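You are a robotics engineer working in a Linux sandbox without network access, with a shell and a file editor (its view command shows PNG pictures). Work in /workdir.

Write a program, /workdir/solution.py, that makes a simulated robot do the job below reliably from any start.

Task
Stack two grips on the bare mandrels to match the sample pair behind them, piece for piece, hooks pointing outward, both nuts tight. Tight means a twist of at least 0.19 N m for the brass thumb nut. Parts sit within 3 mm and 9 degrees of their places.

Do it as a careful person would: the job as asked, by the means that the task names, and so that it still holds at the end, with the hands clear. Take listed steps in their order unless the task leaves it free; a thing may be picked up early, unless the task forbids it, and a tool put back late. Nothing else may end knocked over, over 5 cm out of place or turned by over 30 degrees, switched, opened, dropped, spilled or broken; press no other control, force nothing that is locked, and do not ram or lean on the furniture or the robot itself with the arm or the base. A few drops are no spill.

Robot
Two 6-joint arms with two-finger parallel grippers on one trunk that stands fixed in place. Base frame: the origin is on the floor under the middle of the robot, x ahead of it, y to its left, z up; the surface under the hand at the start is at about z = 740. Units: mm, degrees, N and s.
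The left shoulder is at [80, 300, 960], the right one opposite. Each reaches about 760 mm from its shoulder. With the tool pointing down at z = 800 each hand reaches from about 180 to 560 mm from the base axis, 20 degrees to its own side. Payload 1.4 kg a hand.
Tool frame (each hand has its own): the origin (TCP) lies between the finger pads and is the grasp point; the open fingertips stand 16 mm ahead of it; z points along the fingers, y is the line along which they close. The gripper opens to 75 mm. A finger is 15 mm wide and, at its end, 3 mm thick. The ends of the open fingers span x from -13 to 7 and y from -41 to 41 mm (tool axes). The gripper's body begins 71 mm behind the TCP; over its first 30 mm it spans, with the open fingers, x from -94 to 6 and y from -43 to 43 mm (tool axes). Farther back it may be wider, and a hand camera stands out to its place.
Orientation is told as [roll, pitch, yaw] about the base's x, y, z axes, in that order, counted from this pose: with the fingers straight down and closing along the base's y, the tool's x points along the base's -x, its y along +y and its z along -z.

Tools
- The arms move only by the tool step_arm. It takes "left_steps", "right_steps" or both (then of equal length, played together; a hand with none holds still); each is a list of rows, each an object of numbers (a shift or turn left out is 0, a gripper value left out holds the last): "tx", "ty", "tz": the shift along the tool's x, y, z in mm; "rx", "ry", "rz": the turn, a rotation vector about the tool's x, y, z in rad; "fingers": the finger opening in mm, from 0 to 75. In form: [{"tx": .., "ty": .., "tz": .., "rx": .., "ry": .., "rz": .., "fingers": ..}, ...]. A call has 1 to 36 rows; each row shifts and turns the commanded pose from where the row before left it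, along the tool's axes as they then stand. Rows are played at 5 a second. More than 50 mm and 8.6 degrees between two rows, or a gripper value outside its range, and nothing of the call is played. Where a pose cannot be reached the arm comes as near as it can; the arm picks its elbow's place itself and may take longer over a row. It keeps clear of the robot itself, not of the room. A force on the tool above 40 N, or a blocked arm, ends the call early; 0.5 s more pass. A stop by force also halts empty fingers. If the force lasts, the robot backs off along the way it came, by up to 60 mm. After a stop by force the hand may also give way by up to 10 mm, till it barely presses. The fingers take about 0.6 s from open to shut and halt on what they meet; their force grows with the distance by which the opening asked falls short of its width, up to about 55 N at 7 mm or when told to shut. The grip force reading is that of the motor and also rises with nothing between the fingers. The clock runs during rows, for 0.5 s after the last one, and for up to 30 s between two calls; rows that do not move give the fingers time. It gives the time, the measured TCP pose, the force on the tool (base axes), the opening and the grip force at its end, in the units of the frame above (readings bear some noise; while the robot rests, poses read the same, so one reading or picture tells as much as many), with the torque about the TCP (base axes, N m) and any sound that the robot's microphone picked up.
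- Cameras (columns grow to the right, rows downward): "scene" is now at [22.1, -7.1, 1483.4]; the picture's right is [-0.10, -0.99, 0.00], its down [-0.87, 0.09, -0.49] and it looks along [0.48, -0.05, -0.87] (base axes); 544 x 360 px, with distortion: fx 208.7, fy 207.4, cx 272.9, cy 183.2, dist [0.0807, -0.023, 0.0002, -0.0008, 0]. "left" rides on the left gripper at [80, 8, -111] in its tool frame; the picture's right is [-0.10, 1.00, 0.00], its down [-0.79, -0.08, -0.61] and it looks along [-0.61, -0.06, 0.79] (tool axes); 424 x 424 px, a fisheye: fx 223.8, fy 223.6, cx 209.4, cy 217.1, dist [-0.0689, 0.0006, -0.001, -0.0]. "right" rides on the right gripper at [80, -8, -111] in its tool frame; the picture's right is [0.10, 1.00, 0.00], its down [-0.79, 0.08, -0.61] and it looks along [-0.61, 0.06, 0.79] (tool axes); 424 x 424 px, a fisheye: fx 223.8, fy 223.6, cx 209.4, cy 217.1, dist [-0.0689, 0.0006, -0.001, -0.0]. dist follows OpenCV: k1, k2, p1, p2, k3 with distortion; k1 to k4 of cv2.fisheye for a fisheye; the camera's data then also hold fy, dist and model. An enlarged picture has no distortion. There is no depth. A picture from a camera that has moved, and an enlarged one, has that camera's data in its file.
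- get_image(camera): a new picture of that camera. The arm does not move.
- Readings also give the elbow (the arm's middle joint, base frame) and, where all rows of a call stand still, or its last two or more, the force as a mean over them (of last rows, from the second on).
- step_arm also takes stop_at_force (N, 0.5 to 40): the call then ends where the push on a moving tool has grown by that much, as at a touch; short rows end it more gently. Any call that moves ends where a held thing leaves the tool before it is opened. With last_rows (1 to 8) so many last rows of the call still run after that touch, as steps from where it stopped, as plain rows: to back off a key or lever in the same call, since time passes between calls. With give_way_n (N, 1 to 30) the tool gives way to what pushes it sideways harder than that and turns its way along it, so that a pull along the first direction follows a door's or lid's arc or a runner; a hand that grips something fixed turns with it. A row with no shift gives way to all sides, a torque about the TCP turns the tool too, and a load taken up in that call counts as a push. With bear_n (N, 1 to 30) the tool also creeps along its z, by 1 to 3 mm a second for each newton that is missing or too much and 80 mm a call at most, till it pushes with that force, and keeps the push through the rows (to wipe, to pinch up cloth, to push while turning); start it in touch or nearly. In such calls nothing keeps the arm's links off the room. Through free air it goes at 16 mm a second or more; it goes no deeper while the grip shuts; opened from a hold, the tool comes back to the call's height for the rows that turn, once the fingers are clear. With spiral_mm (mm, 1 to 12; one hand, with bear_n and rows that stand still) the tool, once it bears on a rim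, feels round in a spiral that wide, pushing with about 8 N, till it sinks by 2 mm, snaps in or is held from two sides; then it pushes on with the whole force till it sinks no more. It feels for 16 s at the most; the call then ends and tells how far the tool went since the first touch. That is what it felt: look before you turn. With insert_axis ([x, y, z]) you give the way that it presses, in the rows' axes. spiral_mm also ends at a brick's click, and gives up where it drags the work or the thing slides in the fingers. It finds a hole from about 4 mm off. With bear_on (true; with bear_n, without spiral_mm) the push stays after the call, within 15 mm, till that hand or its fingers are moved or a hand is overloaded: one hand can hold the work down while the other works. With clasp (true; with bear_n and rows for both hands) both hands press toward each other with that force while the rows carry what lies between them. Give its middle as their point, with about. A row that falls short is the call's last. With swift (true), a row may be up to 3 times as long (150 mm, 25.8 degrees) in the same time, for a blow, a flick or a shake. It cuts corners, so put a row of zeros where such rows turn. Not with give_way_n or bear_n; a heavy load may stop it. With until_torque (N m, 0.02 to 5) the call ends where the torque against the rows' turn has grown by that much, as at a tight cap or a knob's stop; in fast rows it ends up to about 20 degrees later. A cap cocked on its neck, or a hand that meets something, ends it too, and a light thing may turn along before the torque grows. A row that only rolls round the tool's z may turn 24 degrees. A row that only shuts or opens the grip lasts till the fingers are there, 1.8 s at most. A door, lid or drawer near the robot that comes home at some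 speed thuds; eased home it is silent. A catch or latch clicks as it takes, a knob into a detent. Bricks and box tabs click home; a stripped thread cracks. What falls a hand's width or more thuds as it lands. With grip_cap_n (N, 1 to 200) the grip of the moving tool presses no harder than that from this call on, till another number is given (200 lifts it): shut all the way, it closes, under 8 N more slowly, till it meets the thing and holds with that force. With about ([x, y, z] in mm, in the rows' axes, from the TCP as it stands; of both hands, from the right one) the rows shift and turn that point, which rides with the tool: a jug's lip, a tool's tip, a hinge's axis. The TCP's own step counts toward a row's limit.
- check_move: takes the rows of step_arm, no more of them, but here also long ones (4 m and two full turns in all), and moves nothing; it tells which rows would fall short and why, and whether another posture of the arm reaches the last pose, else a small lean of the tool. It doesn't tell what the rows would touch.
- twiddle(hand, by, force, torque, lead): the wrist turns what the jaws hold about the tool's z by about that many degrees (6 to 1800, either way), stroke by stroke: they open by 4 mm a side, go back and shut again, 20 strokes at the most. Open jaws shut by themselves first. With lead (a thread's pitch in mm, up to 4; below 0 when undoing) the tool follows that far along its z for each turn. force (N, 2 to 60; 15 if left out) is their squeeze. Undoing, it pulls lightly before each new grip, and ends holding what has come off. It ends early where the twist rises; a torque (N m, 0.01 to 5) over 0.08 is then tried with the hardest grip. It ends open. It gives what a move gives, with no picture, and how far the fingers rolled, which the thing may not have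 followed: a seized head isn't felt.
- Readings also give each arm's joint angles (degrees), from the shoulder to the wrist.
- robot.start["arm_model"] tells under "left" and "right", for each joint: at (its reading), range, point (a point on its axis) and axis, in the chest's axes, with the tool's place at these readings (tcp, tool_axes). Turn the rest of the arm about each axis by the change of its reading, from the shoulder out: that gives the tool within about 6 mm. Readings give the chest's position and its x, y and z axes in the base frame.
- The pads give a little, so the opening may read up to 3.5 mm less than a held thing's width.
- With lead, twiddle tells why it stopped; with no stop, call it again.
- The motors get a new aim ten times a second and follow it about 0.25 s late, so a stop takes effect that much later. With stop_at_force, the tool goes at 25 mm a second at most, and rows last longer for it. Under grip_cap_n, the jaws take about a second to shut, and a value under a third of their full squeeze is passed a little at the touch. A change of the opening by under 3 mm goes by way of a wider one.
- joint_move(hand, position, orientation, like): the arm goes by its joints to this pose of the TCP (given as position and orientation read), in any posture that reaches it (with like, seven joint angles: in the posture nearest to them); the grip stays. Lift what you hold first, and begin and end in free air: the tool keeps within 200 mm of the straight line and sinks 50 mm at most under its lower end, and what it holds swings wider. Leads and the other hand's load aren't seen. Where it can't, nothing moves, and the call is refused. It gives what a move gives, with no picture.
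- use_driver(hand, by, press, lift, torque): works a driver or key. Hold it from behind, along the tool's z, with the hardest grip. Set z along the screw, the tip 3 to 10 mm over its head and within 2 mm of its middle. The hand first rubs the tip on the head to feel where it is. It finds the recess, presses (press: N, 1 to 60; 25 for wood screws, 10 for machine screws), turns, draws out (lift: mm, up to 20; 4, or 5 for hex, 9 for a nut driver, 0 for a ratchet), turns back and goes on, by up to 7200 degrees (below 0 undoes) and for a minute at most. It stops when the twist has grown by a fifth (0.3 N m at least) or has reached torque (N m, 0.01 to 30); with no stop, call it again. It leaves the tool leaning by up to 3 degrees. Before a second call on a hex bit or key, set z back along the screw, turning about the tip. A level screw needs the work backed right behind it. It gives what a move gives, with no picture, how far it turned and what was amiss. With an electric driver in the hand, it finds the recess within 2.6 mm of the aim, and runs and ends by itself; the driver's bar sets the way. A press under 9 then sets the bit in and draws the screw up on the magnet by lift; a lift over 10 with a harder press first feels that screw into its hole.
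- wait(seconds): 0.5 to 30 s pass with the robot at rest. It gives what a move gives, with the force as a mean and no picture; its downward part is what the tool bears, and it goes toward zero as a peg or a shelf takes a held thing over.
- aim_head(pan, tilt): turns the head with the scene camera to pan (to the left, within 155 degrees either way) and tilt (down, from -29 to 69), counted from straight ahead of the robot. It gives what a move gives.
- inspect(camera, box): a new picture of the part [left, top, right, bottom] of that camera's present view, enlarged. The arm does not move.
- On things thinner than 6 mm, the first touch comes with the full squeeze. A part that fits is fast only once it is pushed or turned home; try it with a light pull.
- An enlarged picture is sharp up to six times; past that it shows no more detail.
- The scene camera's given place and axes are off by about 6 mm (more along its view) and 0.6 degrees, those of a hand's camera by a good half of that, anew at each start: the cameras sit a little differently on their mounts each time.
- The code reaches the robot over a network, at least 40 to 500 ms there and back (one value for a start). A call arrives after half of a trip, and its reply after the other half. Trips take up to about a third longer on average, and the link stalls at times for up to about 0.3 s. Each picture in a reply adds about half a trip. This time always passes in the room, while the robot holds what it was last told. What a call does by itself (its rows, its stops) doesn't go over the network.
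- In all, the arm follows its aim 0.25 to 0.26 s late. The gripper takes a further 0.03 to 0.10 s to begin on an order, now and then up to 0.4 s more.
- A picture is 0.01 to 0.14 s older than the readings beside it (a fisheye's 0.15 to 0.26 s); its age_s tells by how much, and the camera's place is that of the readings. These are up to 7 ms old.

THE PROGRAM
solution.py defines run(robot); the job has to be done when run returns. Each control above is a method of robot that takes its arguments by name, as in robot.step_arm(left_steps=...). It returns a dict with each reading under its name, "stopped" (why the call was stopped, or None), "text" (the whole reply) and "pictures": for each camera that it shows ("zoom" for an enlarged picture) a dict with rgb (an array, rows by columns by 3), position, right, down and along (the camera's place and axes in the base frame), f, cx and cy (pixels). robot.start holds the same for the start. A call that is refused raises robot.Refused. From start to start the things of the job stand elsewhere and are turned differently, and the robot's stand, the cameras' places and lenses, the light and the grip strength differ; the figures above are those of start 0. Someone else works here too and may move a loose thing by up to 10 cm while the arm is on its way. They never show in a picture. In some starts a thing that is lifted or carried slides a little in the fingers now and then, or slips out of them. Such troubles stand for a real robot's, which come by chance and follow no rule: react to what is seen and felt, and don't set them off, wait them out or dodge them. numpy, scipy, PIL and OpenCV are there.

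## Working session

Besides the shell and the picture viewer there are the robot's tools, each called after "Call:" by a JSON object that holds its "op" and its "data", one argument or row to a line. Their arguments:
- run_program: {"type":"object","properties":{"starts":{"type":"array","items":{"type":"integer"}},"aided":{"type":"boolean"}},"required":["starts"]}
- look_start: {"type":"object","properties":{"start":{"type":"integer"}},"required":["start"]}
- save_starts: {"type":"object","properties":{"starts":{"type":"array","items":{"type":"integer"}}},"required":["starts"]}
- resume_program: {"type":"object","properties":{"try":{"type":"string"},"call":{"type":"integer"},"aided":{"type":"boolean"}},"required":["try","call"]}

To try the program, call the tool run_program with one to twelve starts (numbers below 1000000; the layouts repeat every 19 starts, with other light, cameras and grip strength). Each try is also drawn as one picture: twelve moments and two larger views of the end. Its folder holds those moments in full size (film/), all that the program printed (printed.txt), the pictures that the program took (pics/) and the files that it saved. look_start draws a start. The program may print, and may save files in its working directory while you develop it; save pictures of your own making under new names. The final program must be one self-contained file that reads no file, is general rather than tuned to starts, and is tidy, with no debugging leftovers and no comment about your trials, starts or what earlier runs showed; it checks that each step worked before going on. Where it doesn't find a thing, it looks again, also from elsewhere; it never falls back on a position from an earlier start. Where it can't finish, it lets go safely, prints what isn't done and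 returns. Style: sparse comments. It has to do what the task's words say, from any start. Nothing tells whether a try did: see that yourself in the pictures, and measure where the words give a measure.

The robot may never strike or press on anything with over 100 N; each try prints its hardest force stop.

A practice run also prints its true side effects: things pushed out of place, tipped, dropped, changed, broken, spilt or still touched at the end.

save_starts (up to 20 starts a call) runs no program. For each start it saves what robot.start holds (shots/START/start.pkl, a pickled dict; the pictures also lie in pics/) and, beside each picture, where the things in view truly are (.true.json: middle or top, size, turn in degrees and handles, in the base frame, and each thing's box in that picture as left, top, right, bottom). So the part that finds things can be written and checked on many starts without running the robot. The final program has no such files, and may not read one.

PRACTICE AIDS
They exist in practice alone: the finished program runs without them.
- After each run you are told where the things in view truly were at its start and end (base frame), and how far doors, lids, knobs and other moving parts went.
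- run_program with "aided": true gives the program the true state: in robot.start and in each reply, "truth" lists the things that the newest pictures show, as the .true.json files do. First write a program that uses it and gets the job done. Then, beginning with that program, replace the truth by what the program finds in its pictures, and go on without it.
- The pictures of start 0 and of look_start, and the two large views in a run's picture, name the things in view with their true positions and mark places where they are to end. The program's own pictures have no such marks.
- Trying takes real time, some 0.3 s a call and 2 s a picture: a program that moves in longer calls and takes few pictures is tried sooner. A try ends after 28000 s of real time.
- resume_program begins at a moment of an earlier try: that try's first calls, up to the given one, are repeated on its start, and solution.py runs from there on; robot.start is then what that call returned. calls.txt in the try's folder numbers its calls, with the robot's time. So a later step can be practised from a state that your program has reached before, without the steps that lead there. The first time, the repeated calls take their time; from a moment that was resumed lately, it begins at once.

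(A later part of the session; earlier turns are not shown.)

```bash
cd /workdir && cat src/d_fit.py src/e_scene.py src/e_things.py
```

```text
# ----------------------------------------------------- fitting shapes to edges

EDGE = 0.045    # slope of relative brightness per pixel that counts as half an edge


def cone(d):
    """Axis and half angle of a cone from the origin round the points."""
    axis = unit(d.mean(0))
    return axis, math.acos(np.clip((unit(d) @ axis).min(), -1, 1))


class View:
    """A picture and the pose of its camera in the frame in which things are fitted."""

    def __init__(self, pic, C=None):
        self.lens = Lens(pic)
        self.C = camera_pose(pic) if C is None else C
        self.rgb = pic["rgb"].astype(np.float32)
        self.smooth = cv2.GaussianBlur(self.rgb, (0, 0), 0.8)
        self.maps, self.screens = {}, []

    def pixels(self, P):
        return self.lens.project(apply(inv(self.C), P))

    def on_plane(self, uv, z):
        uv = np.asarray(uv, float)
        ray = np.stack([(uv[..., 0] - self.lens.cx) / self.lens.fx, (uv[..., 1] - self.lens.cy) / self.lens.fy,
                        np.ones(uv.shape[:-1])], -1) @ self.C[:3, :3].T
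        return self.C[:3, 3] + ray * ((z - self.C[2, 3]) / ray[..., 2:])

    def scale(self, p):
        """Pixels per mm at a point."""
        return self.lens.fx / max(apply(inv(self.C), p)[2], 1.0)

    def sample(self, uv, image=None):
        m = np.asarray(uv, np.float32).reshape(len(uv), -1, 2)
        out = cv2.remap(self.smooth if image is None else image, m[..., 0], m[..., 1], cv2.INTER_LINEAR,
                        borderMode=cv2.BORDER_REPLICATE)
        return out.reshape(*np.shape(uv)[:-1], -1)

    def behind(self, items, grow=1.0):
        """This view, with placed bodies that hide what lies behind them."""
        view = copy.copy(self)
        view.screens = list(self.screens)
        for body, T in items:
            X = inv(self.C) @ T
            for piece, planes in zip(body.pieces, body.hulls):
                normals = planes[:, :3] @ X[:3, :3].T
                view.screens.append((np.c_[normals, planes[:, 3] - normals @ X[:3, 3] - grow], *cone(apply(X, piece))))
        return view

    def visible(self, d, border=3.0):
        """Which points, given in the camera's frame, show in the picture."""
        keep = self.lens.holds(self.lens.project(d), border) & (d[:, 2] > 5)
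        rays = unit(d)
        for planes, axis, spread in self.screens:
            ask = keep & (rays @ axis > math.cos(spread + 0.03))
            if ask.any():
                keep[ask] = ~hidden_by(planes, d[ask], np.zeros(3))
        return keep

    def colours(self, P):
        """The colours at those of the points that show."""
        P = P[self.visible(apply(inv(self.C), P))]
        return self.sample(self.pixels(P)) if len(P) else np.zeros((0, 3))

    def outline(self, body, T, border=3.0):
        """The body's edge points, their pixels, normals in the picture and weights."""
        P, D, W = body.edges(apply(inv(T), self.C[:3, 3]))
        X = inv(self.C) @ T
        d = apply(X, P)
        uv = self.lens.project(d)
        tangent = self.lens.project(apply(X, P + 0.1 * D)) - uv
        length = np.linalg.norm(tangent, axis=1)
        W = W * np.minimum(1.0, length * np.linalg.norm(d, axis=1) / (0.1 * self.lens.fx))
        keep = self.visible(d, border)
        return P[keep], uv[keep], unit(tangent[keep][:, ::-1] * [1, -1]), W[keep]

    def edge_maps(self, step):
        """Edge strength for twelve directions, on a grid of `step` pixels."""
        if step not in self.maps:
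            img = cv2.GaussianBlur(self.rgb, (0, 0), max(0.7, 0.5 * step))
            level = cv2.blur(img.mean(2), (2 * step + 3,) * 2) + 25.0
            gx, gy = (cv2.Sobel(img, cv2.CV_32F, *o, scale=0.125 * step ** 0.6) for o in ((1, 0), (0, 1)))
            xx, xy, yy = (((a * b).mean(2) / level ** 2)[::step, ::step] for a, b in ((gx, gx), (gx, gy), (gy, gy)))
            maps = []
            for a in np.arange(12) * np.pi / 12:
                c, s = math.cos(a), math.sin(a)
                across = np.maximum(c * c * xx + 2 * c * s * xy + s * s * yy, 0)
                r = np.sqrt(across) * (across / (xx + yy + 1e-9)) ** 3
                maps.append(cv2.GaussianBlur((r / (r + EDGE)).astype(np.float32), (0, 0), 0.7))
            self.maps[step] = np.array(maps)
        return self.maps[step]

    def slide(self, body, T, reach, step):
        """Edge support of the outline for every shift of it by up to `reach` pixels."""
        maps = self.edge_maps(step)
        _, uv, normal, W = self.outline(body, T, -reach)
        n = int(reach / step) + 1
        total = np.zeros((2 * n + 1, 2 * n + 1), np.float32)
        bins = np.round(np.arctan2(normal[:, 1], normal[:, 0]) / (np.pi / 12)).astype(int) % 12
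        for (u, v), k, w in zip(np.round(uv / step).astype(int), bins, W.astype(np.float32)):
            patch = maps[k, max(v - n, 0):max(v + n + 1, 0), max(u - n, 0):max(u + n + 1, 0)]
            top, left = max(n - v, 0), max(n - u, 0)
            total[top:top + patch.shape[0], left:left + patch.shape[1]] += w * patch
        return total / (W.sum() + 1e-6), n

    def edge_offsets(self, uv, normal, width):
        """Offset along each normal of the likeliest edge, and that edge's strength."""
        n = int(2.5 * width) + 3
        s = np.arange(-n, n + 1.0)
        side = normal[:, ::-1] * [1, -1]
        grid = uv[:, None, None] + s[:, None, None] * normal[:, None, None] \
            + np.array([-2.0, 0.0, 2.0])[:, None] * side[:, None, None]
        colour = self.sample(grid).mean(2)
        slope = np.sqrt(((colour[:, 2:] - colour[:, :-2]) ** 2).mean(2)) / 2
        level = ndimage.uniform_filter1d(colour.mean(2), 7, axis=1)[:, 2:-2] + 25.0
        mid = slope[:, 1:-1]
        strength = mid / level / (mid / level + EDGE)
        peak = (mid >= slope[:, :-2]) & (mid > slope[:, 2:])
        merit = peak * strength ** 1.5 * np.exp(-0.5 * (s[2:-2] / width) ** 2)
        i, k = np.arange(len(uv)), merit.argmax(1)
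        a, b, c = slope[i, k], slope[i, k + 1], slope[i, k + 2]
        fine = np.clip(0.5 * (a - c) / np.minimum(a - 2 * b + c, -1e-6), -0.5, 0.5)
        return s[2:-2][k] + fine, strength[i, k] * peak[i, k]


def moved(T, x):
    """T after a shift x[:3] (mm) and a turn x[3:] (degrees) in its own axes."""
    return T @ pose(expm(np.radians(x[3:])), x[:3])


def offset(A, B):
    D = inv(A) @ B
    return np.r_[D[:3, 3], np.degrees(logm(D[:3, :3]))]


class Fit:
    """A pose, the mean edge support of its outline, that outline's visible length and its information."""

    def __init__(self, T, score=0.0, length=0.0, info=np.zeros((6, 6))):
        self.T, self.score, self.length, self.info = T, score, length, info
        self.merit = length * (score - 0.25)


def refine(views, body, T, sigma, widths=(5, 3, 2, 1.3, 1), anchor=None):
    """Pull a body's pose onto the pictures' edges; `sigma` says how far it may stray from `anchor`."""
    anchor = T if anchor is None else anchor
    prior = np.diag(1.0 / np.asarray(sigma, float) ** 2)
    for width in widths:
        rows = []
        for view in views:
            P, uv, normal, W = view.outline(body, T)
            if len(P) < 4:
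                continue
            gap, strength = view.edge_offsets(uv, normal, width)
            J = np.stack([((view.pixels(apply(moved(T, 0.01 * e), P)) - uv) * normal).sum(1) / 0.01
                          for e in np.eye(6)], 1)
            rows.append((J, gap, strength, W))
        if not rows:
            return Fit(T)
        J, gap, strength, W = (np.concatenate(a) for a in zip(*rows))
        x, away = np.zeros(6), offset(anchor, T)
        for tolerance in (width, 0.7 * width, 0.5 * width + 0.1):
            miss = gap - J @ x
            w = W * strength ** 2 / (1 + (miss / tolerance) ** 2) ** 2 / (0.5 + 0.5 * width) ** 2
            info = J.T @ (J * w[:, None])
            x = np.linalg.solve(info + prior, J.T @ (w * gap) - prior @ away)
        T = moved(T, x)
    support = W * strength * np.exp(-0.5 * ((gap - J @ x) / 0.9) ** 2)
    return Fit(T, support.sum() / W.sum(), W.sum(), info)


def search(view, body, poses, reach, step, keep=3, on_level=False):
    """The best few of the given poses, each shifted across the picture by up to `reach` pixels."""
    found = []
    for T in poses:
        total, n = view.slide(body, T, reach, step)
        peaks = np.argwhere(total >= cv2.dilate(total, np.ones((5, 5), np.uint8)))
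        for v, u in peaks[np.argsort(-total[tuple(peaks.T)])[:2]]:
            found.append((total[v, u], T, step * np.array([u - n, v - n], float)))
    found.sort(key=lambda f: -f[0])
    out = []
    for _, T, shift in found[:keep]:
        p = apply(T, body.points.mean(0))
        ray = unit(p - view.C[:3, 3])
        axes = np.eye(3)[:2] if on_level else np.linalg.svd(ray[None])[2][1:]
        J = (view.pixels(p + axes) - view.pixels(p)).T
        out.append(shifted(T, np.linalg.solve(J, shift) @ axes))
    return out


def locate(view, body, T, sigma, reach, turns=()):
    """The best fit within `reach` mm of T, tried from T and from T turned in the given ways."""
    poses = [T] + [moved(T, np.r_[0, 0, 0, turn]) for turn in turns]
    starts = [T] + search(view, body, poses, reach * view.scale(T[:3, 3]), 2, 3)
    return max((refine([view], body, X, sigma, anchor=T) for X in starts), key=lambda f: f.merit)


# ------------------------------------------------------------------ the bench

TABLE_Z = 740.0
PLATE_H = 16.0
MANDREL_Y = 60.0
TIP_Z, THREAD_Z = 144.0, 124.0
LABEL_X = -35.0

# A plate's origin is midway between its mandrels on its top; x points away from the robot.
LABEL = Outline(oblong(0, 11, 55) + [LABEL_X, 0, 0])
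PLATE = Solid([oblong(z, 42, 114.5) + [-8.5, 0, 0] for z in (-PLATE_H, 0)], gap=12.0)
BAR = Solid([oblong(0, 3, 6), oblong(THREAD_Z - 7, 3, 6), oblong(THREAD_Z, 2.4, 3)], rims=False, gap=3.0)
THREAD = Solid([disc(THREAD_Z, 3), disc(TIP_Z - 2, 3), disc(TIP_Z, 1.7)], rims=False, gap=1.0, floor=False)
BOLT = Solid([disc(z, 6.5, 6) for z in (0, 4)], gap=3.0)


def at(x=0.0, y=0.0, z=0.0, yaw=0.0):
    return pose(rot("z", yaw), (x, y, z))


def fixture_members():
    members = [(LABEL, at()), (PLATE, at())]
    for s in (1, -1):
        members += [(BAR, at(y=s * MANDREL_Y)), (THREAD, at(y=s * MANDREL_Y)), (BOLT, at(y=s * 100, yaw=30))]
    return members


def plan_view(view, z, xs, ys):
    X = np.stack([*np.meshgrid(xs, ys, indexing="ij"), np.full((len(xs), len(ys)), z)], -1)
    uv = view.pixels(X)
    return view.sample(uv, view.rgb), view.lens.holds(uv)


def find_labels(view):
    """Rough poses of the two labelled plates, the nearer one first, from a whole scene picture."""
    res = 3.0
    xs, ys = np.arange(250, 950, res), np.arange(-700, 700, res)
    plan, seen = plan_view(view, TABLE_Z + PLATE_H, xs, ys)
    pale = np.log(plan[..., 1:].mean(2) + 10).astype(np.float32)
    u, v = np.meshgrid(np.arange(-12, 13) * res, np.arange(-26, 27) * res, indexing="ij")
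    yaws, maps = np.arange(-30, 31, 5), []
    for yaw in yaws:
        a, b = (np.stack([u, v], -1) @ rot("z", yaw)[:2, :2]).transpose(2, 0, 1)

        def mean(mask):
            return cv2.filter2D(pale, -1, (mask / mask.sum()).astype(np.float32))

        inner = [mean((np.abs(a) < 9) & (np.abs(b - c) < 17)) for c in (-36, 0, 36)]
        outer = [mean((np.abs(a - c) < 4) & (np.abs(b) < w)) for c, w in ((-19, 50), (19, 30))]
        outer += [mean((np.abs(a) < 9) & (np.abs(b - c) < 6)) for c in (-67, 67)]
        maps.append(np.mean(inner, 0) + np.min(inner, 0) - 2 * np.max(outer, 0))
    best = np.max(maps, 0) * cv2.erode(seen.astype(np.uint8), np.ones((25, 53), np.uint8))
    peaks = np.argwhere((best >= cv2.dilate(best, np.ones((25, 25), np.uint8))) & (best > 0.12))
    found = [(best[i, j], at(xs[i], ys[j], TABLE_Z + PLATE_H, yaws[np.argmax([m[i, j] for m in maps])])
              @ at(x=-LABEL_X)) for i, j in peaks]
    pairs = [(min(a[0], b[0]), a[1], b[1]) for a in found for b in found
             if 120 < (inv(a[1]) @ b[1])[0, 3] < 420 and abs((inv(a[1]) @ b[1])[1, 3]) < 150]
    return max(pairs, key=lambda p: p[0])[1:] if pairs else None


def fit_plate(view, members, roughs):
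    """A plate's level pose from an enlarged picture."""
    body = Group(members)
    poses = search(view, body, [T @ at(yaw=a) for T in roughs for a in range(-20, 21, 2)], 60, 2, 6, True)
    fit = max((refine([view], body, T, (10, 10, 0.1, 0.1, 0.1, 3)) for T in poses), key=lambda f: f.score)
    return at(*fit.T[:2, 3], TABLE_Z + PLATE_H, yaw_of(fit.T)) if fit.score > 0.35 else None


# ------------------------------------------------------------- the loose parts

# Mean and spread of a top face's brightness, redness and yellowness against the bench top, as logarithms.
TINTS = {
    "brass": ((-0.40, 0.12, 0.70), (0.45, 0.08, 0.14)),
    "steel": ((-0.05, -0.15, -0.18), (0.28, 0.06, 0.06)),
    "black": ((-0.70, -0.06, -0.11), (0.20, 0.06, 0.06)),
    "white": ((0.50, -0.15, -0.16), (0.12, 0.06, 0.06)),
    "red": ((-0.35, 0.87, -0.04), (0.20, 0.16, 0.08)),
    "dark": ((-0.40, 0.18, -0.05), (0.15, 0.05, 0.05)),
    "pale": ((0.31, -0.03, 0.09), (0.11, 0.06, 0.05)),
}
FLANKS = {
    "brass": ((-0.90, 0.26, 1.00), (0.35, 0.10, 0.25)),
    "steel": ((-0.65, 0.02, 0.03), (0.25, 0.05, 0.05)),
    "black": ((-0.90, -0.02, -0.02), (0.20, 0.06, 0.06)),
    "white": ((0.40, -0.08, -0.07), (0.20, 0.05, 0.05)),
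    "red": ((-0.45, 0.80, 0.02), (0.20, 0.20, 0.10)),
    "dark": ((-0.60, 0.20, -0.02), (0.20, 0.05, 0.05)),
    "pale": ((0.10, 0.07, 0.16), (0.22, 0.05, 0.05)),
}
KINDS = [("brass", "ferrule"), ("steel", "ferrule"), ("brass", "ring"), ("black", "ring"), ("white", "ring"),
         ("red", "ring"), ("dark", "long block"), ("pale", "short block"), ("dark", "pommel"), ("pale", "pommel"),
         ("brass", "nut")]
NUT = ("brass", "nut")
ON_BENCH = (100, 100, 0.2, 0.1, 0.1, 100)


class Thing:
    def __init__(self, kind, T, merit=0.0):
        self.kind, self.T, self.merit = kind, T, merit
        self.tint, self.shape = kind
        self.body, self.name = SHAPES[self.shape], " ".join(kind)

    @property
    def middle(self):
        return apply(self.T, self.body.points.mean(0))


class Stack:
    """A mandrel, the kinds that belong on it from the foot up, and how many of them are on."""

    def __init__(self, plate, side, kinds, count=0):
        self.side, self.kinds, self.count = side, kinds, count
        self.foot = plate @ at(y=SIDES[side] * MANDREL_Y, yaw=90 * SIDES[side])
        self.tight = False

    def seat(self, k):
        return sum(SHAPES[shape].height for _, shape in self.kinds[:k])

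    def pieces(self, count=None):
        return [(SHAPES[shape], self.foot @ at(z=self.seat(k)))
                for k, (_, shape) in enumerate(self.kinds[:self.count if count is None else count])]

    @property
    def wanted(self):
        return self.kinds[self.count:]


def tint_of(colour, bench):
    d = np.log(colour + 5.0) - np.log(bench + 5.0)
    return np.stack([d.mean(-1), d[..., 0] - d[..., 1], d[..., 1] - d[..., 2]], -1)


def face_tint(view, shape, T):
    """The tint of a part's top face against the bench round it."""
    height = SHAPES[shape].height
    face = view.colours(apply(T, disc(height, 7.5) if shape == "nut" else oval(height, -12, 12, 9.5)))
    bench = view.colours(np.vstack([disc(TABLE_Z, r) for r in (36, 48, 60)]) + T[:3, 3] * [1, 1, 0])
    return tint_of(np.median(face, 0), np.median(bench, 0)) if len(face) and len(bench) else np.full(3, 9.0)


def misfit(tint, model):
    return (((tint - model[0]) / model[1]) ** 2).sum(-1)


def yaws_of(shape, step):
    return np.arange(0, {"nut": 1, "pommel": 360}.get(shape, 180), step)


def odd_spots(view, fixed):
    """Pixels at which something stands out from the bench top, the plainest first."""
    small = cv2.resize(view.rgb, None, fx=0.25, fy=0.25, interpolation=cv2.INTER_AREA).astype(np.uint8)
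    bench = cv2.resize(cv2.medianBlur(small, 35), view.rgb.shape[1::-1]).astype(np.float32)
    odd = np.minimum(np.linalg.norm(tint_of(view.smooth, bench) / np.float32([0.13, 0.04, 0.045]), axis=2), 4)
    for body, T in fixed:
        for piece in body.pieces:
            if apply(inv(view.C) @ T, piece)[:, 2].min() > 5:
                hull = cv2.convexHull(view.pixels(apply(T, piece)).astype(np.int32))
                cv2.fillConvexPoly(odd, hull, 0)
                cv2.polylines(odd, [hull], True, 0, 5)
    scale = view.scale(view.on_plane([view.lens.cx, view.lens.cy], TABLE_Z))
    odd = cv2.GaussianBlur(odd, (0, 0), 5 * scale)
    peaks = np.argwhere((odd >= cv2.dilate(odd, np.ones((int(16 * scale),) * 2, np.uint8))) & (odd > 1.5))
    return peaks[np.argsort(-odd[tuple(peaks.T)])][:, ::-1].astype(float)


def identify(view, uv):
    """For each kind of part, the one that best explains the edges and the tint near a pixel."""
    guesses = {}
    for shape, body in SHAPES.items():
        middle = view.on_plane(uv, TABLE_Z + 0.6 * body.height)
        poses = [at(*middle[:2], TABLE_Z, yaw) @ at(x=-body.points[:, 0].mean()) for yaw in yaws_of(shape, 15)]
        reach = (26 if shape == "pommel" else 18) * view.scale(middle)
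        for T in search(view, body, poses, reach, 2, 3, True):
            fit = refine([view], body, T, (5, 5, 0.1, 0.1, 0.1, 10), (3, 2, 1.3, 1))
            tint = face_tint(view, shape, fit.T)
            for kind in KINDS:
                merit = fit.merit - 1.5 * misfit(tint, TINTS[kind[0]])
                if kind[1] == shape and fit.score > 0.3 and (kind not in guesses or merit > guesses[kind].merit):
                    guesses[kind] = Thing(kind, fit.T, merit)
    return sorted(guesses.values(), key=lambda t: -t.merit)


def find_things(view, fixed):
    """The loose parts in an enlarged picture, each as a list of guesses; `fixed` are the other bodies."""
    view, found = view.behind(fixed), []
    for uv in odd_spots(view, fixed)[:30]:
        p = view.on_plane(uv, TABLE_Z + 8)
        near = min(math.hypot(p[0] - 60, p[1] - 300 * s) for s in (1, -1))
        clear = view.behind([(g[0].body, g[0].T) for g in found], 3).visible(apply(inv(view.C), [p]), 8)[0]
        if clear and near < 850 and p[0] > 190:
            guesses = identify(view, uv)
            if guesses and guesses[0].merit > 4:
                found.append(guesses)
    return found


def sort_out(sightings, wanted):
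    """One thing for each place, with the kinds shared out so that they match the wanted ones."""
    places = []
    for guesses in sorted(sightings, key=lambda g: -g[0].merit):
        if all(np.linalg.norm((guesses[0].middle - g[0].middle)[:2]) > 26 for g in places):
            places.append(guesses)
    things = [g[0] for g in places]
    worth = np.array([[max([t.merit - g[0].merit + 10 + 0.01 * t.merit for t in g if t.kind == kind] + [0])
                       for kind in wanted] for g in places]).reshape(len(places), len(wanted))
    for i, k in zip(*optimize.linear_sum_assignment(-worth)):
        if worth[i, k] > 0:
            things[i] = next(t for t in places[i] if t.kind == wanted[k])
    return things


def read_stack(view, foot):
    """The kinds in a finished grip from the foot up, and how badly they explain its colours."""
    bench = np.median(view.colours(np.vstack([disc(TABLE_Z, r) for r in (90, 100)]) + foot[:3, 3] * [1, 1, 0]), 0)
    flank = np.array([[[-14, y, z] for y in range(-7, 8, 2)] for z in np.arange(-3, TIP_Z) + 0.5])
    tints = tint_of(np.median(view.sample(view.pixels(apply(foot, flank))), 1), bench)
    sums = {name: np.r_[0, np.cumsum(np.minimum(misfit(tints, model), 16))] for name, model in FLANKS.items()}
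    readings = []
    for first in range(7):
        ways = {0: (0.0, [])}
        for z in range(0, int(THREAD_Z), 4):
            for kind in KINDS[:-1] if z in ways else []:
                top = z + int(SHAPES[kind[1]].height)
                if top <= TIP_Z - 12:
                    cost = ways[z][0] + 10 + sums[kind[0]][first + top] - sums[kind[0]][first + z]
                    ways[top] = min(ways.get(top, (np.inf,)), (cost, ways[z][1] + [kind]))
        readings += [(cost / top, kinds + [NUT]) for top, (cost, kinds) in ways.items() if top > THREAD_Z]
    return min(readings)[::-1]
```

```bash
cd /workdir && cat src/f_arm.py src/g_room.py
```

```text
# -------------------------------------------------------------------- the arms

OPEN = 75.0
# Sections of a finger: z, front and back x, inner face, outer face at the front and at the back.
FINGER = [(-32, 6.3, -48.3, 2.25, 17.2, 12.0), (-8, 6.0, -25.8, 0.5, 7.6, 5.0),
          (14.5, 7.4, -6.3, -0.1, 2.7, 0.7), (16, 5.6, -2.6, -0.05, 2.0, 2.0)]


def finger(sign):
    rings = np.array([[[f, o, z], [b, ob, z], [b, i, z], [f, i, z]] for z, f, b, i, o, ob in FINGER])
    return Solid(rings if sign > 0 else (rings * [1, -1, 1])[:, ::-1], rims=False, gap=1.0, floor=False)


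FINGERS = {1: finger(1), -1: finger(-1)}
PALM = Solid([oblong(z, 55, 60) + [-39, 0, 0] for z in (-101, -62)])


def fingers_at(T, opening):
    return [(body, T @ at(y=sign * opening / 2)) for sign, body in FINGERS.items()]


def read_pose(reply, side):
    roll, pitch, yaw = reply[side + "_orientation"]
    return pose(rot("z", yaw) @ rot("y", pitch) @ rot("x", roll) @ DOWN_TOOL, reply[side + "_position"])


def between(A, B, step, turn=6.0):
    """Poses on the straight way from A to B, without A."""
    n = max(1, math.ceil(np.linalg.norm(B[:3, 3] - A[:3, 3]) / step),
            math.ceil(angle_between(A[:3, :3], B[:3, :3]) / turn))
    w = logm(A[:3, :3].T @ B[:3, :3])
    return [pose(A[:3, :3] @ expm(w * k / n), A[:3, 3] + (B[:3, 3] - A[:3, 3]) * k / n) for k in range(1, n + 1)]


def reachable(side, T):
    """T, or the pose next to it that lies inside the arm's limits."""
    q, spare = joints_for(side, T)
    inside = np.clip(q, np.maximum(Q_LOW + 1, [-180, -180, 22, -180, -180, -180]), Q_HIGH - 1)
    if np.all(inside == q):
        return T
    inside[[1, 3]] -= (inside[2] - q[2]) / 2
    return chain(side, inside)[0]


def paced(poses, start, top=45.0):
    """Some of the poses, so spaced that the hand starts and ends gently."""
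    chain_of = [start] + poses
    way = np.cumsum([max(np.linalg.norm(A[:3, 3] - B[:3, 3]), 5.6 * angle_between(A[:3, :3], B[:3, :3]))
                     for A, B in zip(chain_of, poses)])
    kept, last = [], 0.0
    for T, here, ahead in zip(poses, way, way[1:]):
        if ahead - last > min(top, 15 + 0.4 * min(last, way[-1] - here)):
            kept.append(T)
            last = here
    return kept + poses[-1:]


class Slack:
    """Kalman estimate of how the hand's true pose differs from the motors' reading.

    The state holds errors of the arm's foot, of the joints and of the tool, and a remainder that
    only holds near the posture in which it was last seen."""

    SIGMA = np.array([7, 7, 3, .7, .7, .4] + [1.5] * 6 + [1, 1, 1, .4, .4, .4] + [.8, .8, .8, .2, .2, .2])

    def __init__(self, side):
        self.side, self.foot = side, at(60, 300 * SIDES[side], 960)
        self.x, self.P, self.q = np.zeros(24), np.diag(self.SIGMA ** 2), np.zeros(6)

    def fade(self, q):
        return np.r_[np.ones(18), np.full(6, math.exp(-np.linalg.norm(q - self.q) / 60))]

    def model(self, q, x):
        return moved(self.foot, x[:6]) @ inv(self.foot) @ moved(chain(self.side, q + x[6:12])[0], x[12:18] + x[18:])

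    def true(self, T):
        q = joints_for(self.side, T)[0]
        return self.model(q, self.x * self.fade(q)) @ inv(chain(self.side, q)[0]) @ T

    def reading(self, T, rounds=3):
        X = T
        for _ in range(rounds):
            X = X @ inv(self.true(X)) @ T
        return pose(squared(X[:3, :3]), X[:3, 3])

    def predict(self, read, seen):
        """The state at this posture, and where a thing seen from the tool lies, with its derivative."""
        q = joints_for(self.side, read)[0]
        fade = self.fade(q)
        x, P = self.x * fade, self.P * np.outer(fade, fade) + np.diag(self.SIGMA ** 2 * (1 - fade ** 2))
        T = self.model(q, x) @ seen
        H = np.stack([offset(T, self.model(q, x + 0.01 * e) @ seen) / 0.01 for e in np.eye(24)], 1)
        return q, x, P, T, H

    def spread(self, read, seen):
        _, _, P, _, H = self.predict(read, seen)
        return np.sqrt(np.diag(H @ P @ H.T))

    def learn(self, read, seen, known, noise):
        self.q, x, P, T, H = self.predict(read, seen)
        gain = P @ H.T @ np.linalg.inv(H @ P @ H.T + noise)
        self.x, self.P = x + gain @ offset(T, known), P - gain @ H @ P


class Arm:
    def __init__(self, robot, side):
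        self.robot, self.side, self.slack = robot, side, Slack(side)
        self.take(robot.start)
        self.aim = self.read
        self.opening = OPEN
        start = robot.start["pictures"][side]
        self.lens, self.given_mount = Lens(start), inv(self.read) @ camera_pose(start)
        self.mount_fix = np.eye(4)

    def take(self, reply):
        self.read = read_pose(reply, self.side)
        self.width = reply[self.side + "_grip_width"]
        self.force = np.array(reply[self.side + "_wrist_force"])
        self.torque = np.array(reply[self.side + "_wrist_torque"])
        return reply

    @property
    def T(self):
        return self.slack.true(self.read)

    def margin(self, T):
        return reach_margin(self.side, self.slack.reading(T, 1))

    def play(self, aims, **options):
        """Send the commanded pose through `aims`; tell why the call ended early, if it did."""
        for k in range(0, len(aims), 36):
            rows = []
            for T in aims[k:k + 36]:
                T = reachable(self.side, T)
                D, self.aim = inv(self.aim) @ T, T
                values = [*D[:3, 3], *logm(D[:3, :3]), self.opening]
                rows.append(dict(zip(("tx", "ty", "tz", "rx", "ry", "rz", "fingers"), map(float, values))))
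            reply = self.take(self.robot.step_arm(**{self.side + "_steps": rows}, **options))
            if reply["stopped"]:
                self.aim = self.read
                return reply["stopped"]
        return None

    def follow(self, path, **options):
        aims, last = [], self.aim
        for T in path:
            aims += between(last, reachable(self.side, self.slack.reading(T)), 48.0, 8.3)
            last = aims[-1]
        return self.play(aims, **options)

    def glide(self, T, step=15.0, **options):
        return self.play(between(self.aim, self.slack.reading(T), step), **options)

    def correct(self, T, step=6.0, **options):
        """Move the command by what the hand lacks to be at T."""
        want = self.slack.reading(T)
        aim = pose(squared(want[:3, :3] @ self.read[:3, :3].T @ self.aim[:3, :3]),
                   self.aim[:3, 3] + want[:3, 3] - self.read[:3, 3])
        return self.play(between(self.aim, aim, step), **options)

    def settle(self, T, tolerance, tries=5):
        """Work the hand against the joints' friction till it is within `tolerance` (x, y, z) of T."""
        for _ in range(tries):
            if np.all(np.abs(T[:3, 3] - self.T[:3, 3]) <= tolerance) and angle_between(T[:3, :3], self.T[:3, :3]) < 1:
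                return True
            self.correct(T)
        return False

    def jump(self, T):
        aim = self.slack.reading(T)
        angles = Rotation.from_matrix(aim[:3, :3] @ DOWN_TOOL).as_euler("xyz", degrees=True)
        self.take(self.robot.joint_move(hand=self.side, position=aim[:3, 3].tolist(), orientation=angles.tolist()))
        self.aim = aim

    def set_fingers(self, opening, rows=1, **options):
        self.opening = opening
        return self.play([self.aim] * rows, **options)

    def place(self, view):
        view.C = self.T @ view.mount
        return view

    def view_of(self, pic):
        view = View(pic)
        view.mount = self.mount_fix @ inv(self.read) @ view.C
        return self.place(view).behind(fingers_at(self.T, self.width) + [(PALM, self.T)])

    def wide(self):
        return self.view_of(self.robot.get_image(camera=self.side)["pictures"][self.side])

    def zoom(self, point, radius):
        d = apply(inv(self.T @ self.mount_fix @ self.given_mount), point)
        half = int(np.clip(self.lens.fx * math.atan2(radius, np.linalg.norm(d)), 30, 150))
        u, v = np.clip(self.lens.project(d), half, [self.lens.w - half, self.lens.h - half]).astype(int).tolist()
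        reply = self.robot.inspect(camera=self.side, box=[u - half, v - half, u + half, v + half])
        return self.view_of(reply["pictures"]["zoom"])

    def learn(self, fit, known, sigma, views=()):
        """Use a fitted thing whose pose is known to within `sigma`; give back its pose thereafter."""
        seen = inv(self.T) @ fit.T
        noise = np.linalg.inv(fit.info / 9 + 1e-6 * np.eye(6)) + np.diag(np.square(sigma))
        self.slack.learn(self.read, seen, known, noise)
        for view in views:
            self.place(view)
        return self.T @ seen

    def find_fingers(self):
        """Learn where the camera truly sits from a picture of the open fingers."""
        view = self.zoom(apply(self.T, [0, 0, 3]), 58)
        view.screens = []
        body, T = Group(fingers_at(np.eye(4), OPEN)), self.T
        ray = unit(T[:3, 3] - view.C[:3, 3])
        fits = [refine([view], body, search(view, body, [shifted(T, d * ray)], 40, 1, 1)[0],
                       [4, 4, 4, .3, .3, .3], (3, 3, 2, 1.5, 1), T) for d in range(-15, 16, 3)]
        best = max(fits, key=lambda f: f.score)
        if best.score > 0.4:
            self.mount_fix = inv(best.T) @ T @ self.mount_fix
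        return best.score > 0.4


# -------------------------------------------------------------- keeping clear

# Balls that fill a finger: z, radius, and their x.
FINGER_BALLS = [(15, 1.5, (6, 0, -5)), (8, 2.2, (5, -1, -6, -10)), (0, 3, (3.5, -3, -10, -16)),
                (-9, 4, (2, -6, -14, -22)), (-20, 6, (0, -10, -20, -31)), (-33, 8.5, (-2, -15, -28, -41)),
                (-48, 11, (-5, -22, -39, -56)), (-62, 13, (-7, -25, -44, -63, -82))]
CAMERA = np.array([87.0, 8.0, -120.0])


@functools.lru_cache(maxsize=None)
def hand_balls(side, opening):
    """Rows of x, y, z and radius that fill the hand, in the tool's frame."""
    camera = CAMERA * [1, SIDES[side], 1]
    balls = [(x, s * (opening / 2 + r), z, r) for z, r, xs in FINGER_BALLS for x in xs for s in (1, -1)]
    balls += [(x, y, -85, 14) for x in (-8, -32, -56, -80) for y in (-29, 0, 29)]
    balls += [(-44, 0, z, 31) for z in (-115, -145)] + [(*camera, 16)]
    balls += [(x, camera[1], -122, 8) for x in range(-5, 75, 13)]
    return np.array(balls, float)


def load_balls(thing, H):
    """The same for a held thing."""
    points = apply(H, thing.body.V[:, ::4].reshape(-1, 3))
    return np.c_[points, np.zeros(len(points))]


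def arm_balls(side, T):
    _, p, axes = chain(side, joints_for(side, T)[0])
    motor = SIDES[side] * axes[4]
    return np.array([(*p[4], 36), (*(p[4] + 40 * motor), 36), (*(p[4] + 80 * motor), 38), (*p[3], 42),
                     *((*(p[3] + (p[2] - p[3]) * t), 42) for t in (0.2, 0.4))])


def prism(body, T):
    """A body as an upright prism with rounded corners: middle, yaw, core half sizes, rounding and top."""
    points, R = apply(T, body.points), rot("z", yaw_of(T))[:2, :2]
    flat = points[:, :2] @ R
    half = np.ptp(flat, axis=0) / 2
    rounding = 0.7 * half.min() if len(points) > 12 else 0.0
    return [*(R @ (flat.min(0) + half)), *R[:, 0], *(half - rounding), rounding, points[:, 2].max()]


ROBOT = [[60, 300, 1, 0, 0, 0, 85, 1020], [60, -300, 1, 0, 0, 0, 85, 1020], [10, 0, 1, 0, 0, 0, 70, 1500]]


class Room:
    """What the hand must keep off."""

    def __init__(self, items):
        self.prisms = np.array(ROBOT + [prism(body, T) for body, T in items], float)

    def gaps(self, balls):
        """The distance of each ball from the nearest prism."""
        x, y, c, s, a, b, rounding, top = self.prisms.T
        dx, dy = balls[..., 0, None] - x, balls[..., 1, None] - y
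        side = np.hypot(np.maximum(abs(c * dx + s * dy) - a, 0), np.maximum(abs(c * dy - s * dx) - b, 0)) - rounding
        over = balls[..., 2, None] - top
        distance = np.hypot(np.maximum(side, 0), np.maximum(over, 0)) + np.minimum(np.maximum(side, over), 0)
        return distance.min(-1) - balls[..., 3]

    def gap(self, side, T, balls, spare_tips=False):
        """The least distance of the arm and the balls that ride on its tool from the prisms and the bench."""
        placed = np.vstack([np.c_[apply(T, balls[:, :3]), balls[:, 3]], arm_balls(side, T)])
        height = placed[:, 2] - placed[:, 3] - TABLE_Z
        if spare_tips:
            height[:len(balls)][balls[:, 2] > -40] = np.inf
        return min(self.gaps(placed).min(), height.min())


def azimuth(side, p):
    return math.degrees(math.atan2(p[1] - 300 * SIDES[side], p[0] - 60))


def outward(side, p):
    return unit([p[0] - 60, p[1] - 300 * SIDES[side], 0.0])


def round_about(side, bearing, radius, z, lean):
    return pose(tool_axes(bearing, lean), [60, 300 * SIDES[side], z] + rot("z", bearing) @ [radius, 0, 0])


def stations(side, T, scatter):
    """Postures to pass through on the way from or to T, with `scatter` more of them at random."""
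    p, q, out = T[:3, 3], joints_for(side, T)[0], []
    for rise in (0, 40, 90, 150, 210):
        ways = (shifted(T, rise * UP - pull * outward(side, p)) for pull in range(0 if rise else 80, 260, 10))
        out += [X for X in ways if reach_margin(side, X) > 10 and X[2, 3] < 1020][:1]
    out += [round_about(side, azimuth(side, p), 340, z, 15) for z in (830, 970)]
    out = [joints_for(side, X)[0] for X in out] + [q + [0, -a, 0, a / 2, 0, 0] for a in (8, 16, 26)]
    out += list(q + [0, -12, 5, 0, 0, 0] + np.random.default_rng(0).normal(0, [7, 9, 12, 12, 12, 20], (scatter, 6)))
    return [q for q in out if np.all(q > Q_LOW + 3) and np.all(q < Q_HIGH - 3) and q[2] > 26]


def route(room, side, A, B, balls, laden=False):
    """Poses from A to B that keep clear of the room, low ones if the hand is laden; None if there are none."""
    for scatter, clearance in ((0, 24), (25, 18), (60, 10)):
        nodes = [joints_for(side, T)[0] for T in (A, B)] + stations(side, A, scatter) + stations(side, B, scatter)
        poses = shortest_way(room, side, nodes, balls, clearance, laden)
        if poses:
            return poses[:-1] + [B]
    return None


def shortest_way(room, side, nodes, balls, clearance, laden):
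    """The way from the first posture to the second over any of the others."""
    poses = [chain(side, q)[0] for q in nodes]
    places, gaps = [T[:3, 3] for T in poses], [room.gap(side, T, balls) for T in poses]

    def needed(p):
        return min([clearance] + [gaps[k] - 3 + 0.15 * np.linalg.norm(p - places[k]) for k in (0, 1)])

    def length(i, k):
        return max(np.linalg.norm(places[i] - places[k]), 4.5 * np.abs(nodes[i] - nodes[k]).max())

    def leg(i, k):
        way = []
        for t in np.linspace(0, 1, int(length(i, k) / 14) + 2)[1:]:
            way.append(chain(side, nodes[i] + (nodes[k] - nodes[i]) * t)[0])
            if room.gap(side, way[-1], balls) < needed(way[-1][:3, 3]):
                return None
        return way

    free = {k for k, gap in enumerate(gaps) if gap >= needed(places[k])}
    reached, queue, last, cost = {0: []}, [], 0, 0.0
    while last != 1:
        for k in free - set(reached):
            height = (places[last][2] + places[k][2]) / 2 - TABLE_Z
            total = cost + 30 + length(last, k) * (1 + laden * height / 80)
            heapq.heappush(queue, (total + length(k, 1), total, last, k))
        way = None
        while not way:
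            if not queue:
                return None
            _, cost, i, last = heapq.heappop(queue)
            way = None if last in reached else leg(i, last)
        reached[last] = reached[i] + way
    return reached[1]
```

```bash
cd /workdir && cat src/h_plan.py
```

```text
# ------------------------------------------------------------------ planning

NO_WAY = math.inf
PAD = np.array([[6.0, 0, -8], [6.5, 0, 16], [-6, 0, 15.5], [-26, 0, -8]])
HOVER = 26.0


def strain(margin):
    return 8 * math.exp(-margin / 7) if margin > 3 else NO_WAY


def risk(gap):
    return 14 * math.exp(-gap / 4) if gap > 0.5 else NO_WAY


def grip_pose(thing, T, angle, lean, low, along=0.0):
    """The hand astride a thing that lies at T, its fingertips `low` above the thing's underside."""
    turn = rot("z", yaw_of(T) + angle)
    points = apply(T, thing.body.points) @ turn
    pad = PAD @ tool_axes(0, lean).T
    tip = pad[:, 2].argmin()
    level = pad[tip, 2] + np.clip(np.ptp(points[:, 2]) - low - 1, 3, 8)
    section = np.mean([np.interp(level, edge[:, 2], edge[:, 0]) for edge in (pad[tip::-1], pad[tip:])])
    p = [points[:, 0].mean() + along - section, (points[:, 1].min() + points[:, 1].max()) / 2,
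         points[:, 2].min() + low - pad[tip, 2]]
    return pose(turn @ tool_axes(0, lean), turn @ p)


def span(thing, H):
    """A thing's width between the fingers."""
    return np.ptp(apply(H, thing.body.points)[:, 1])


def way_in(room, arm, G, thing, H, opening):
    """The cost of coming to G and of leaving it, and the two offsets from G through which that goes."""
    cost = strain(arm.margin(G))
    if cost == NO_WAY:
        return NO_WAY, None
    balls, load = hand_balls(arm.side, round(opening)), load_balls(thing, H)
    gap = room.gap(arm.side, G, balls, True)
    if risk(gap) == NO_WAY:
        return NO_WAY, None
    load = np.c_[apply(G, load[:, :3]), load[:, 3]]
    snug = min(room.gaps(load).min(), 6) - 1
    rise, back = load[:, 2].max() + 45 - G[2, 3], G[:3, 2] / G[2, 2]
    best = NO_WAY, None
    for first, then in ((UP, UP), (UP, back), (back, back)):
        near = 12 * first
        far = near + 8 * first + (rise - 20) * then
        offsets = (near, (near + far) / 2, far)
        if min(room.gaps(load + [*d, 0]).min() for d in offsets) > snug:
            least = min([gap] + [room.gap(arm.side, shifted(G, d), balls, True) + 0.1 * d[2] for d in offsets])
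            clear = room.gap(arm.side, shifted(G, far), balls)
            total = cost + risk(least) + risk(clear - 4) + strain(min(arm.margin(shifted(G, d)) for d in (near, far)))
            if total < best[0]:
                best = total, (near, far)
            if total < cost + risk(gap) + 0.3:
                break
    return best


class Grasp:
    """A way to take hold of a thing, with what speaks against it."""

    def __init__(self, arm, thing, angle, lean, low, along, play):
        self.arm, self.thing, self.play = arm, thing, play
        self.style, self.way = (angle, lean, low, along), None
        skew = 0 if thing.kind == NUT else abs(wrap(angle, 180))
        self.cost = (abs(lean - 20) / 15 + max(lean - 44, 0) / 3 + abs(along) / 2 + (10 - play) / 3
                     + min(skew / 12, 3 + (90 - skew) / 12) * (2 if thing.shape == "pommel" else 1)
                     + abs(low - usual_low(thing)) / 10)

    def pose(self, T=None):
        return grip_pose(self.thing, self.thing.T if T is None else T, *self.style)

    def weigh(self, room, T=None):
        T = self.thing.T if T is None else T
        G = self.pose(T)
        if reach_margin(self.arm.side, G) < -12:
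            return NO_WAY
        self.H = inv(G) @ T
        self.opening = min(span(self.thing, self.H) + 2 * self.play, OPEN)
        cost, self.way = way_in(room, self.arm, G, self.thing, self.H, self.opening)
        return self.cost + cost + abs(wrap(yaw_of(T) + self.style[0] - azimuth(self.arm.side, T[:3, 3]))) / 90


def usual_low(thing):
    return {"ring": 3.0, "nut": 3.5, "ferrule": 4.5, "long block": 10.0}.get(thing.shape, 7.0)


LEANS = (10, 20, 25, 30, 35, 40, 44, 48, 51)


def any_grasps(arms, thing):
    low, height = usual_low(thing), thing.body.height
    postures = [(lean, low) for lean in (0, *LEANS)]
    if height > 20:
        postures += [(lean, height - 14) for lean in (20, 35, 48, 54, 58)]
    offsets = (0,) if thing.kind == NUT else (0, -4, 4, -7)
    return [Grasp(arm, thing, angle, lean, low, along, play) for arm in arms for angle in range(0, 360, 15)
            for lean, low in postures for along in offsets for play in (10, 5)
            if abs(wrap(yaw_of(thing.T) + angle - azimuth(arm.side, thing.middle))) < 125]


def cheapest(options, weigh, count=1, limit=NO_WAY):
    """The few options of least weight, as pairs of weight and option; none weighs less than its cost."""
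    found = []
    for option in sorted(options, key=lambda o: o.cost):
        if option.cost >= (found[-1][0] if len(found) == count else limit):
            break
        weight = weigh(option)
        if weight < limit:
            found = sorted(found + [(weight, option)], key=lambda f: f[0])[:count]
    return found


def threading(room, arm, stack, thing, H):
    """The cost of threading a held thing, its yaw on the mandrel and how far it can be lowered."""
    balls = hand_balls(arm.side, round(span(thing, H) + 12))
    full = TIP_Z - stack.seat(stack.kinds.index(thing.kind, stack.count))
    yaws = {"pommel": (0,), "nut": range(0, 360, 15)}.get(thing.shape, (0, 180))
    best = NO_WAY, None, None
    for yaw in yaws:
        X = stack.foot @ at(z=TIP_Z, yaw=yaw) @ inv(H)
        if reach_margin(arm.side, X) < -12:
            continue
        cost = strain(arm.margin(shifted(X, HOVER * UP)) - 3) + max(180 - tilt_of(X) - 30, 0) / 2
        if thing.kind == NUT:
            cost += abs(wrap(yaw_of(X) + 180 - azimuth(arm.side, X[:3, 3])) - 45) / 45
        depth = min(full, (64 + H[2, 3]) / max(-H[2, 2], 0.3))
        for d in np.linspace(0, depth, 5):
            low = shifted(X, -d * UP)
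            if arm.margin(low) < 5 or room.gap(arm.side, low, balls) < 14:
                depth = d - depth / 4
                break
        cost += (full - depth) / 30 if depth >= min(full, 40) else NO_WAY
        if cost < best[0]:
            best = cost, yaw, depth
    return best


def direct_grasps(room, arms, stack, thing):
    """The grasps with which a thing can go straight onto the stack; their cost includes the threading."""
    grasps = []
    for arm in arms:
        for lean in LEANS[:-2]:
            for angle in (0,) if thing.kind == NUT else (0, 180):
                low = usual_low(thing)
                cost = threading(room, arm, stack, thing, inv(grip_pose(thing, np.eye(4), angle, lean, low)))[0]
                for turn in range(0, 360, 15) if thing.kind == NUT else (angle,):
                    for along, play in ((0, 10), (0, 5), (4, 5), (-4, 5))[:2 if thing.kind == NUT else 4]:
                        grasps.append(Grasp(arm, thing, turn, lean, low, along, play))
                        grasps[-1].cost += cost
    return [g for g in grasps if g.cost < NO_WAY]


class Spot:
    """A pose in which to put a held thing down."""

    def __init__(self, T, cost):
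        self.T, self.cost, self.way = T, cost, None


def awkwardness(side, G):
    p = G[:3, 3]
    return (abs(wrap(yaw_of(G) + 180 - azimuth(side, p))) / 90) ** 2 + strain(reach_margin(side, G) - 10) \
        + max(350 - math.hypot(p[0] - 60, p[1] - 300 * SIDES[side]), 0) / 25


def put_down(room, plate, arm, thing, H, takers=()):
    """The best free spot for a held thing, if possible one from which one of the `takers` gets it."""
    takers = sorted((g for g in takers if g.play == 10), key=lambda g: g.cost)
    takers = [(g, g.pose(np.eye(4))) for g in takers if thing.kind != NUT or g.style[0] % 90 == 0][:4]
    spots, reach = [], np.linalg.norm(thing.body.points[:, :2], axis=1).max()
    for x in range(280, 530, 35):
        for y in plate[1, 3] + np.arange(-440, 441, 40):
            free = room.gaps(np.array([x, y, TABLE_Z, reach]))
            if free < 22 or math.hypot(x - 60, y - 300 * SIDES[arm.side]) > 640:
                continue
            for yaw in range(0, 360, 30):
                T = at(x, y, TABLE_Z, yaw)
                cost = awkwardness(arm.side, T @ inv(H)) + 40 / free + abs(y - plate[1, 3]) / 400
                if cost < NO_WAY:
                    onward = min([g.cost + awkwardness(g.arm.side, T @ G) for g, G in takers] + [40])
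                    spots.append(Spot(T, cost + onward * bool(takers)))

    def weigh(spot):
        cost, spot.way = way_in(room, arm, spot.T @ inv(H), thing, H, span(thing, H) + 16)
        if takers and cost < NO_WAY:
            cost += min([g.weigh(room, spot.T) - g.cost for g, _ in takers] + [40])
        return spot.cost + cost

    return (cheapest(sorted(spots, key=lambda s: s.cost)[:80], weigh) or [(NO_WAY, None)])[0]
```

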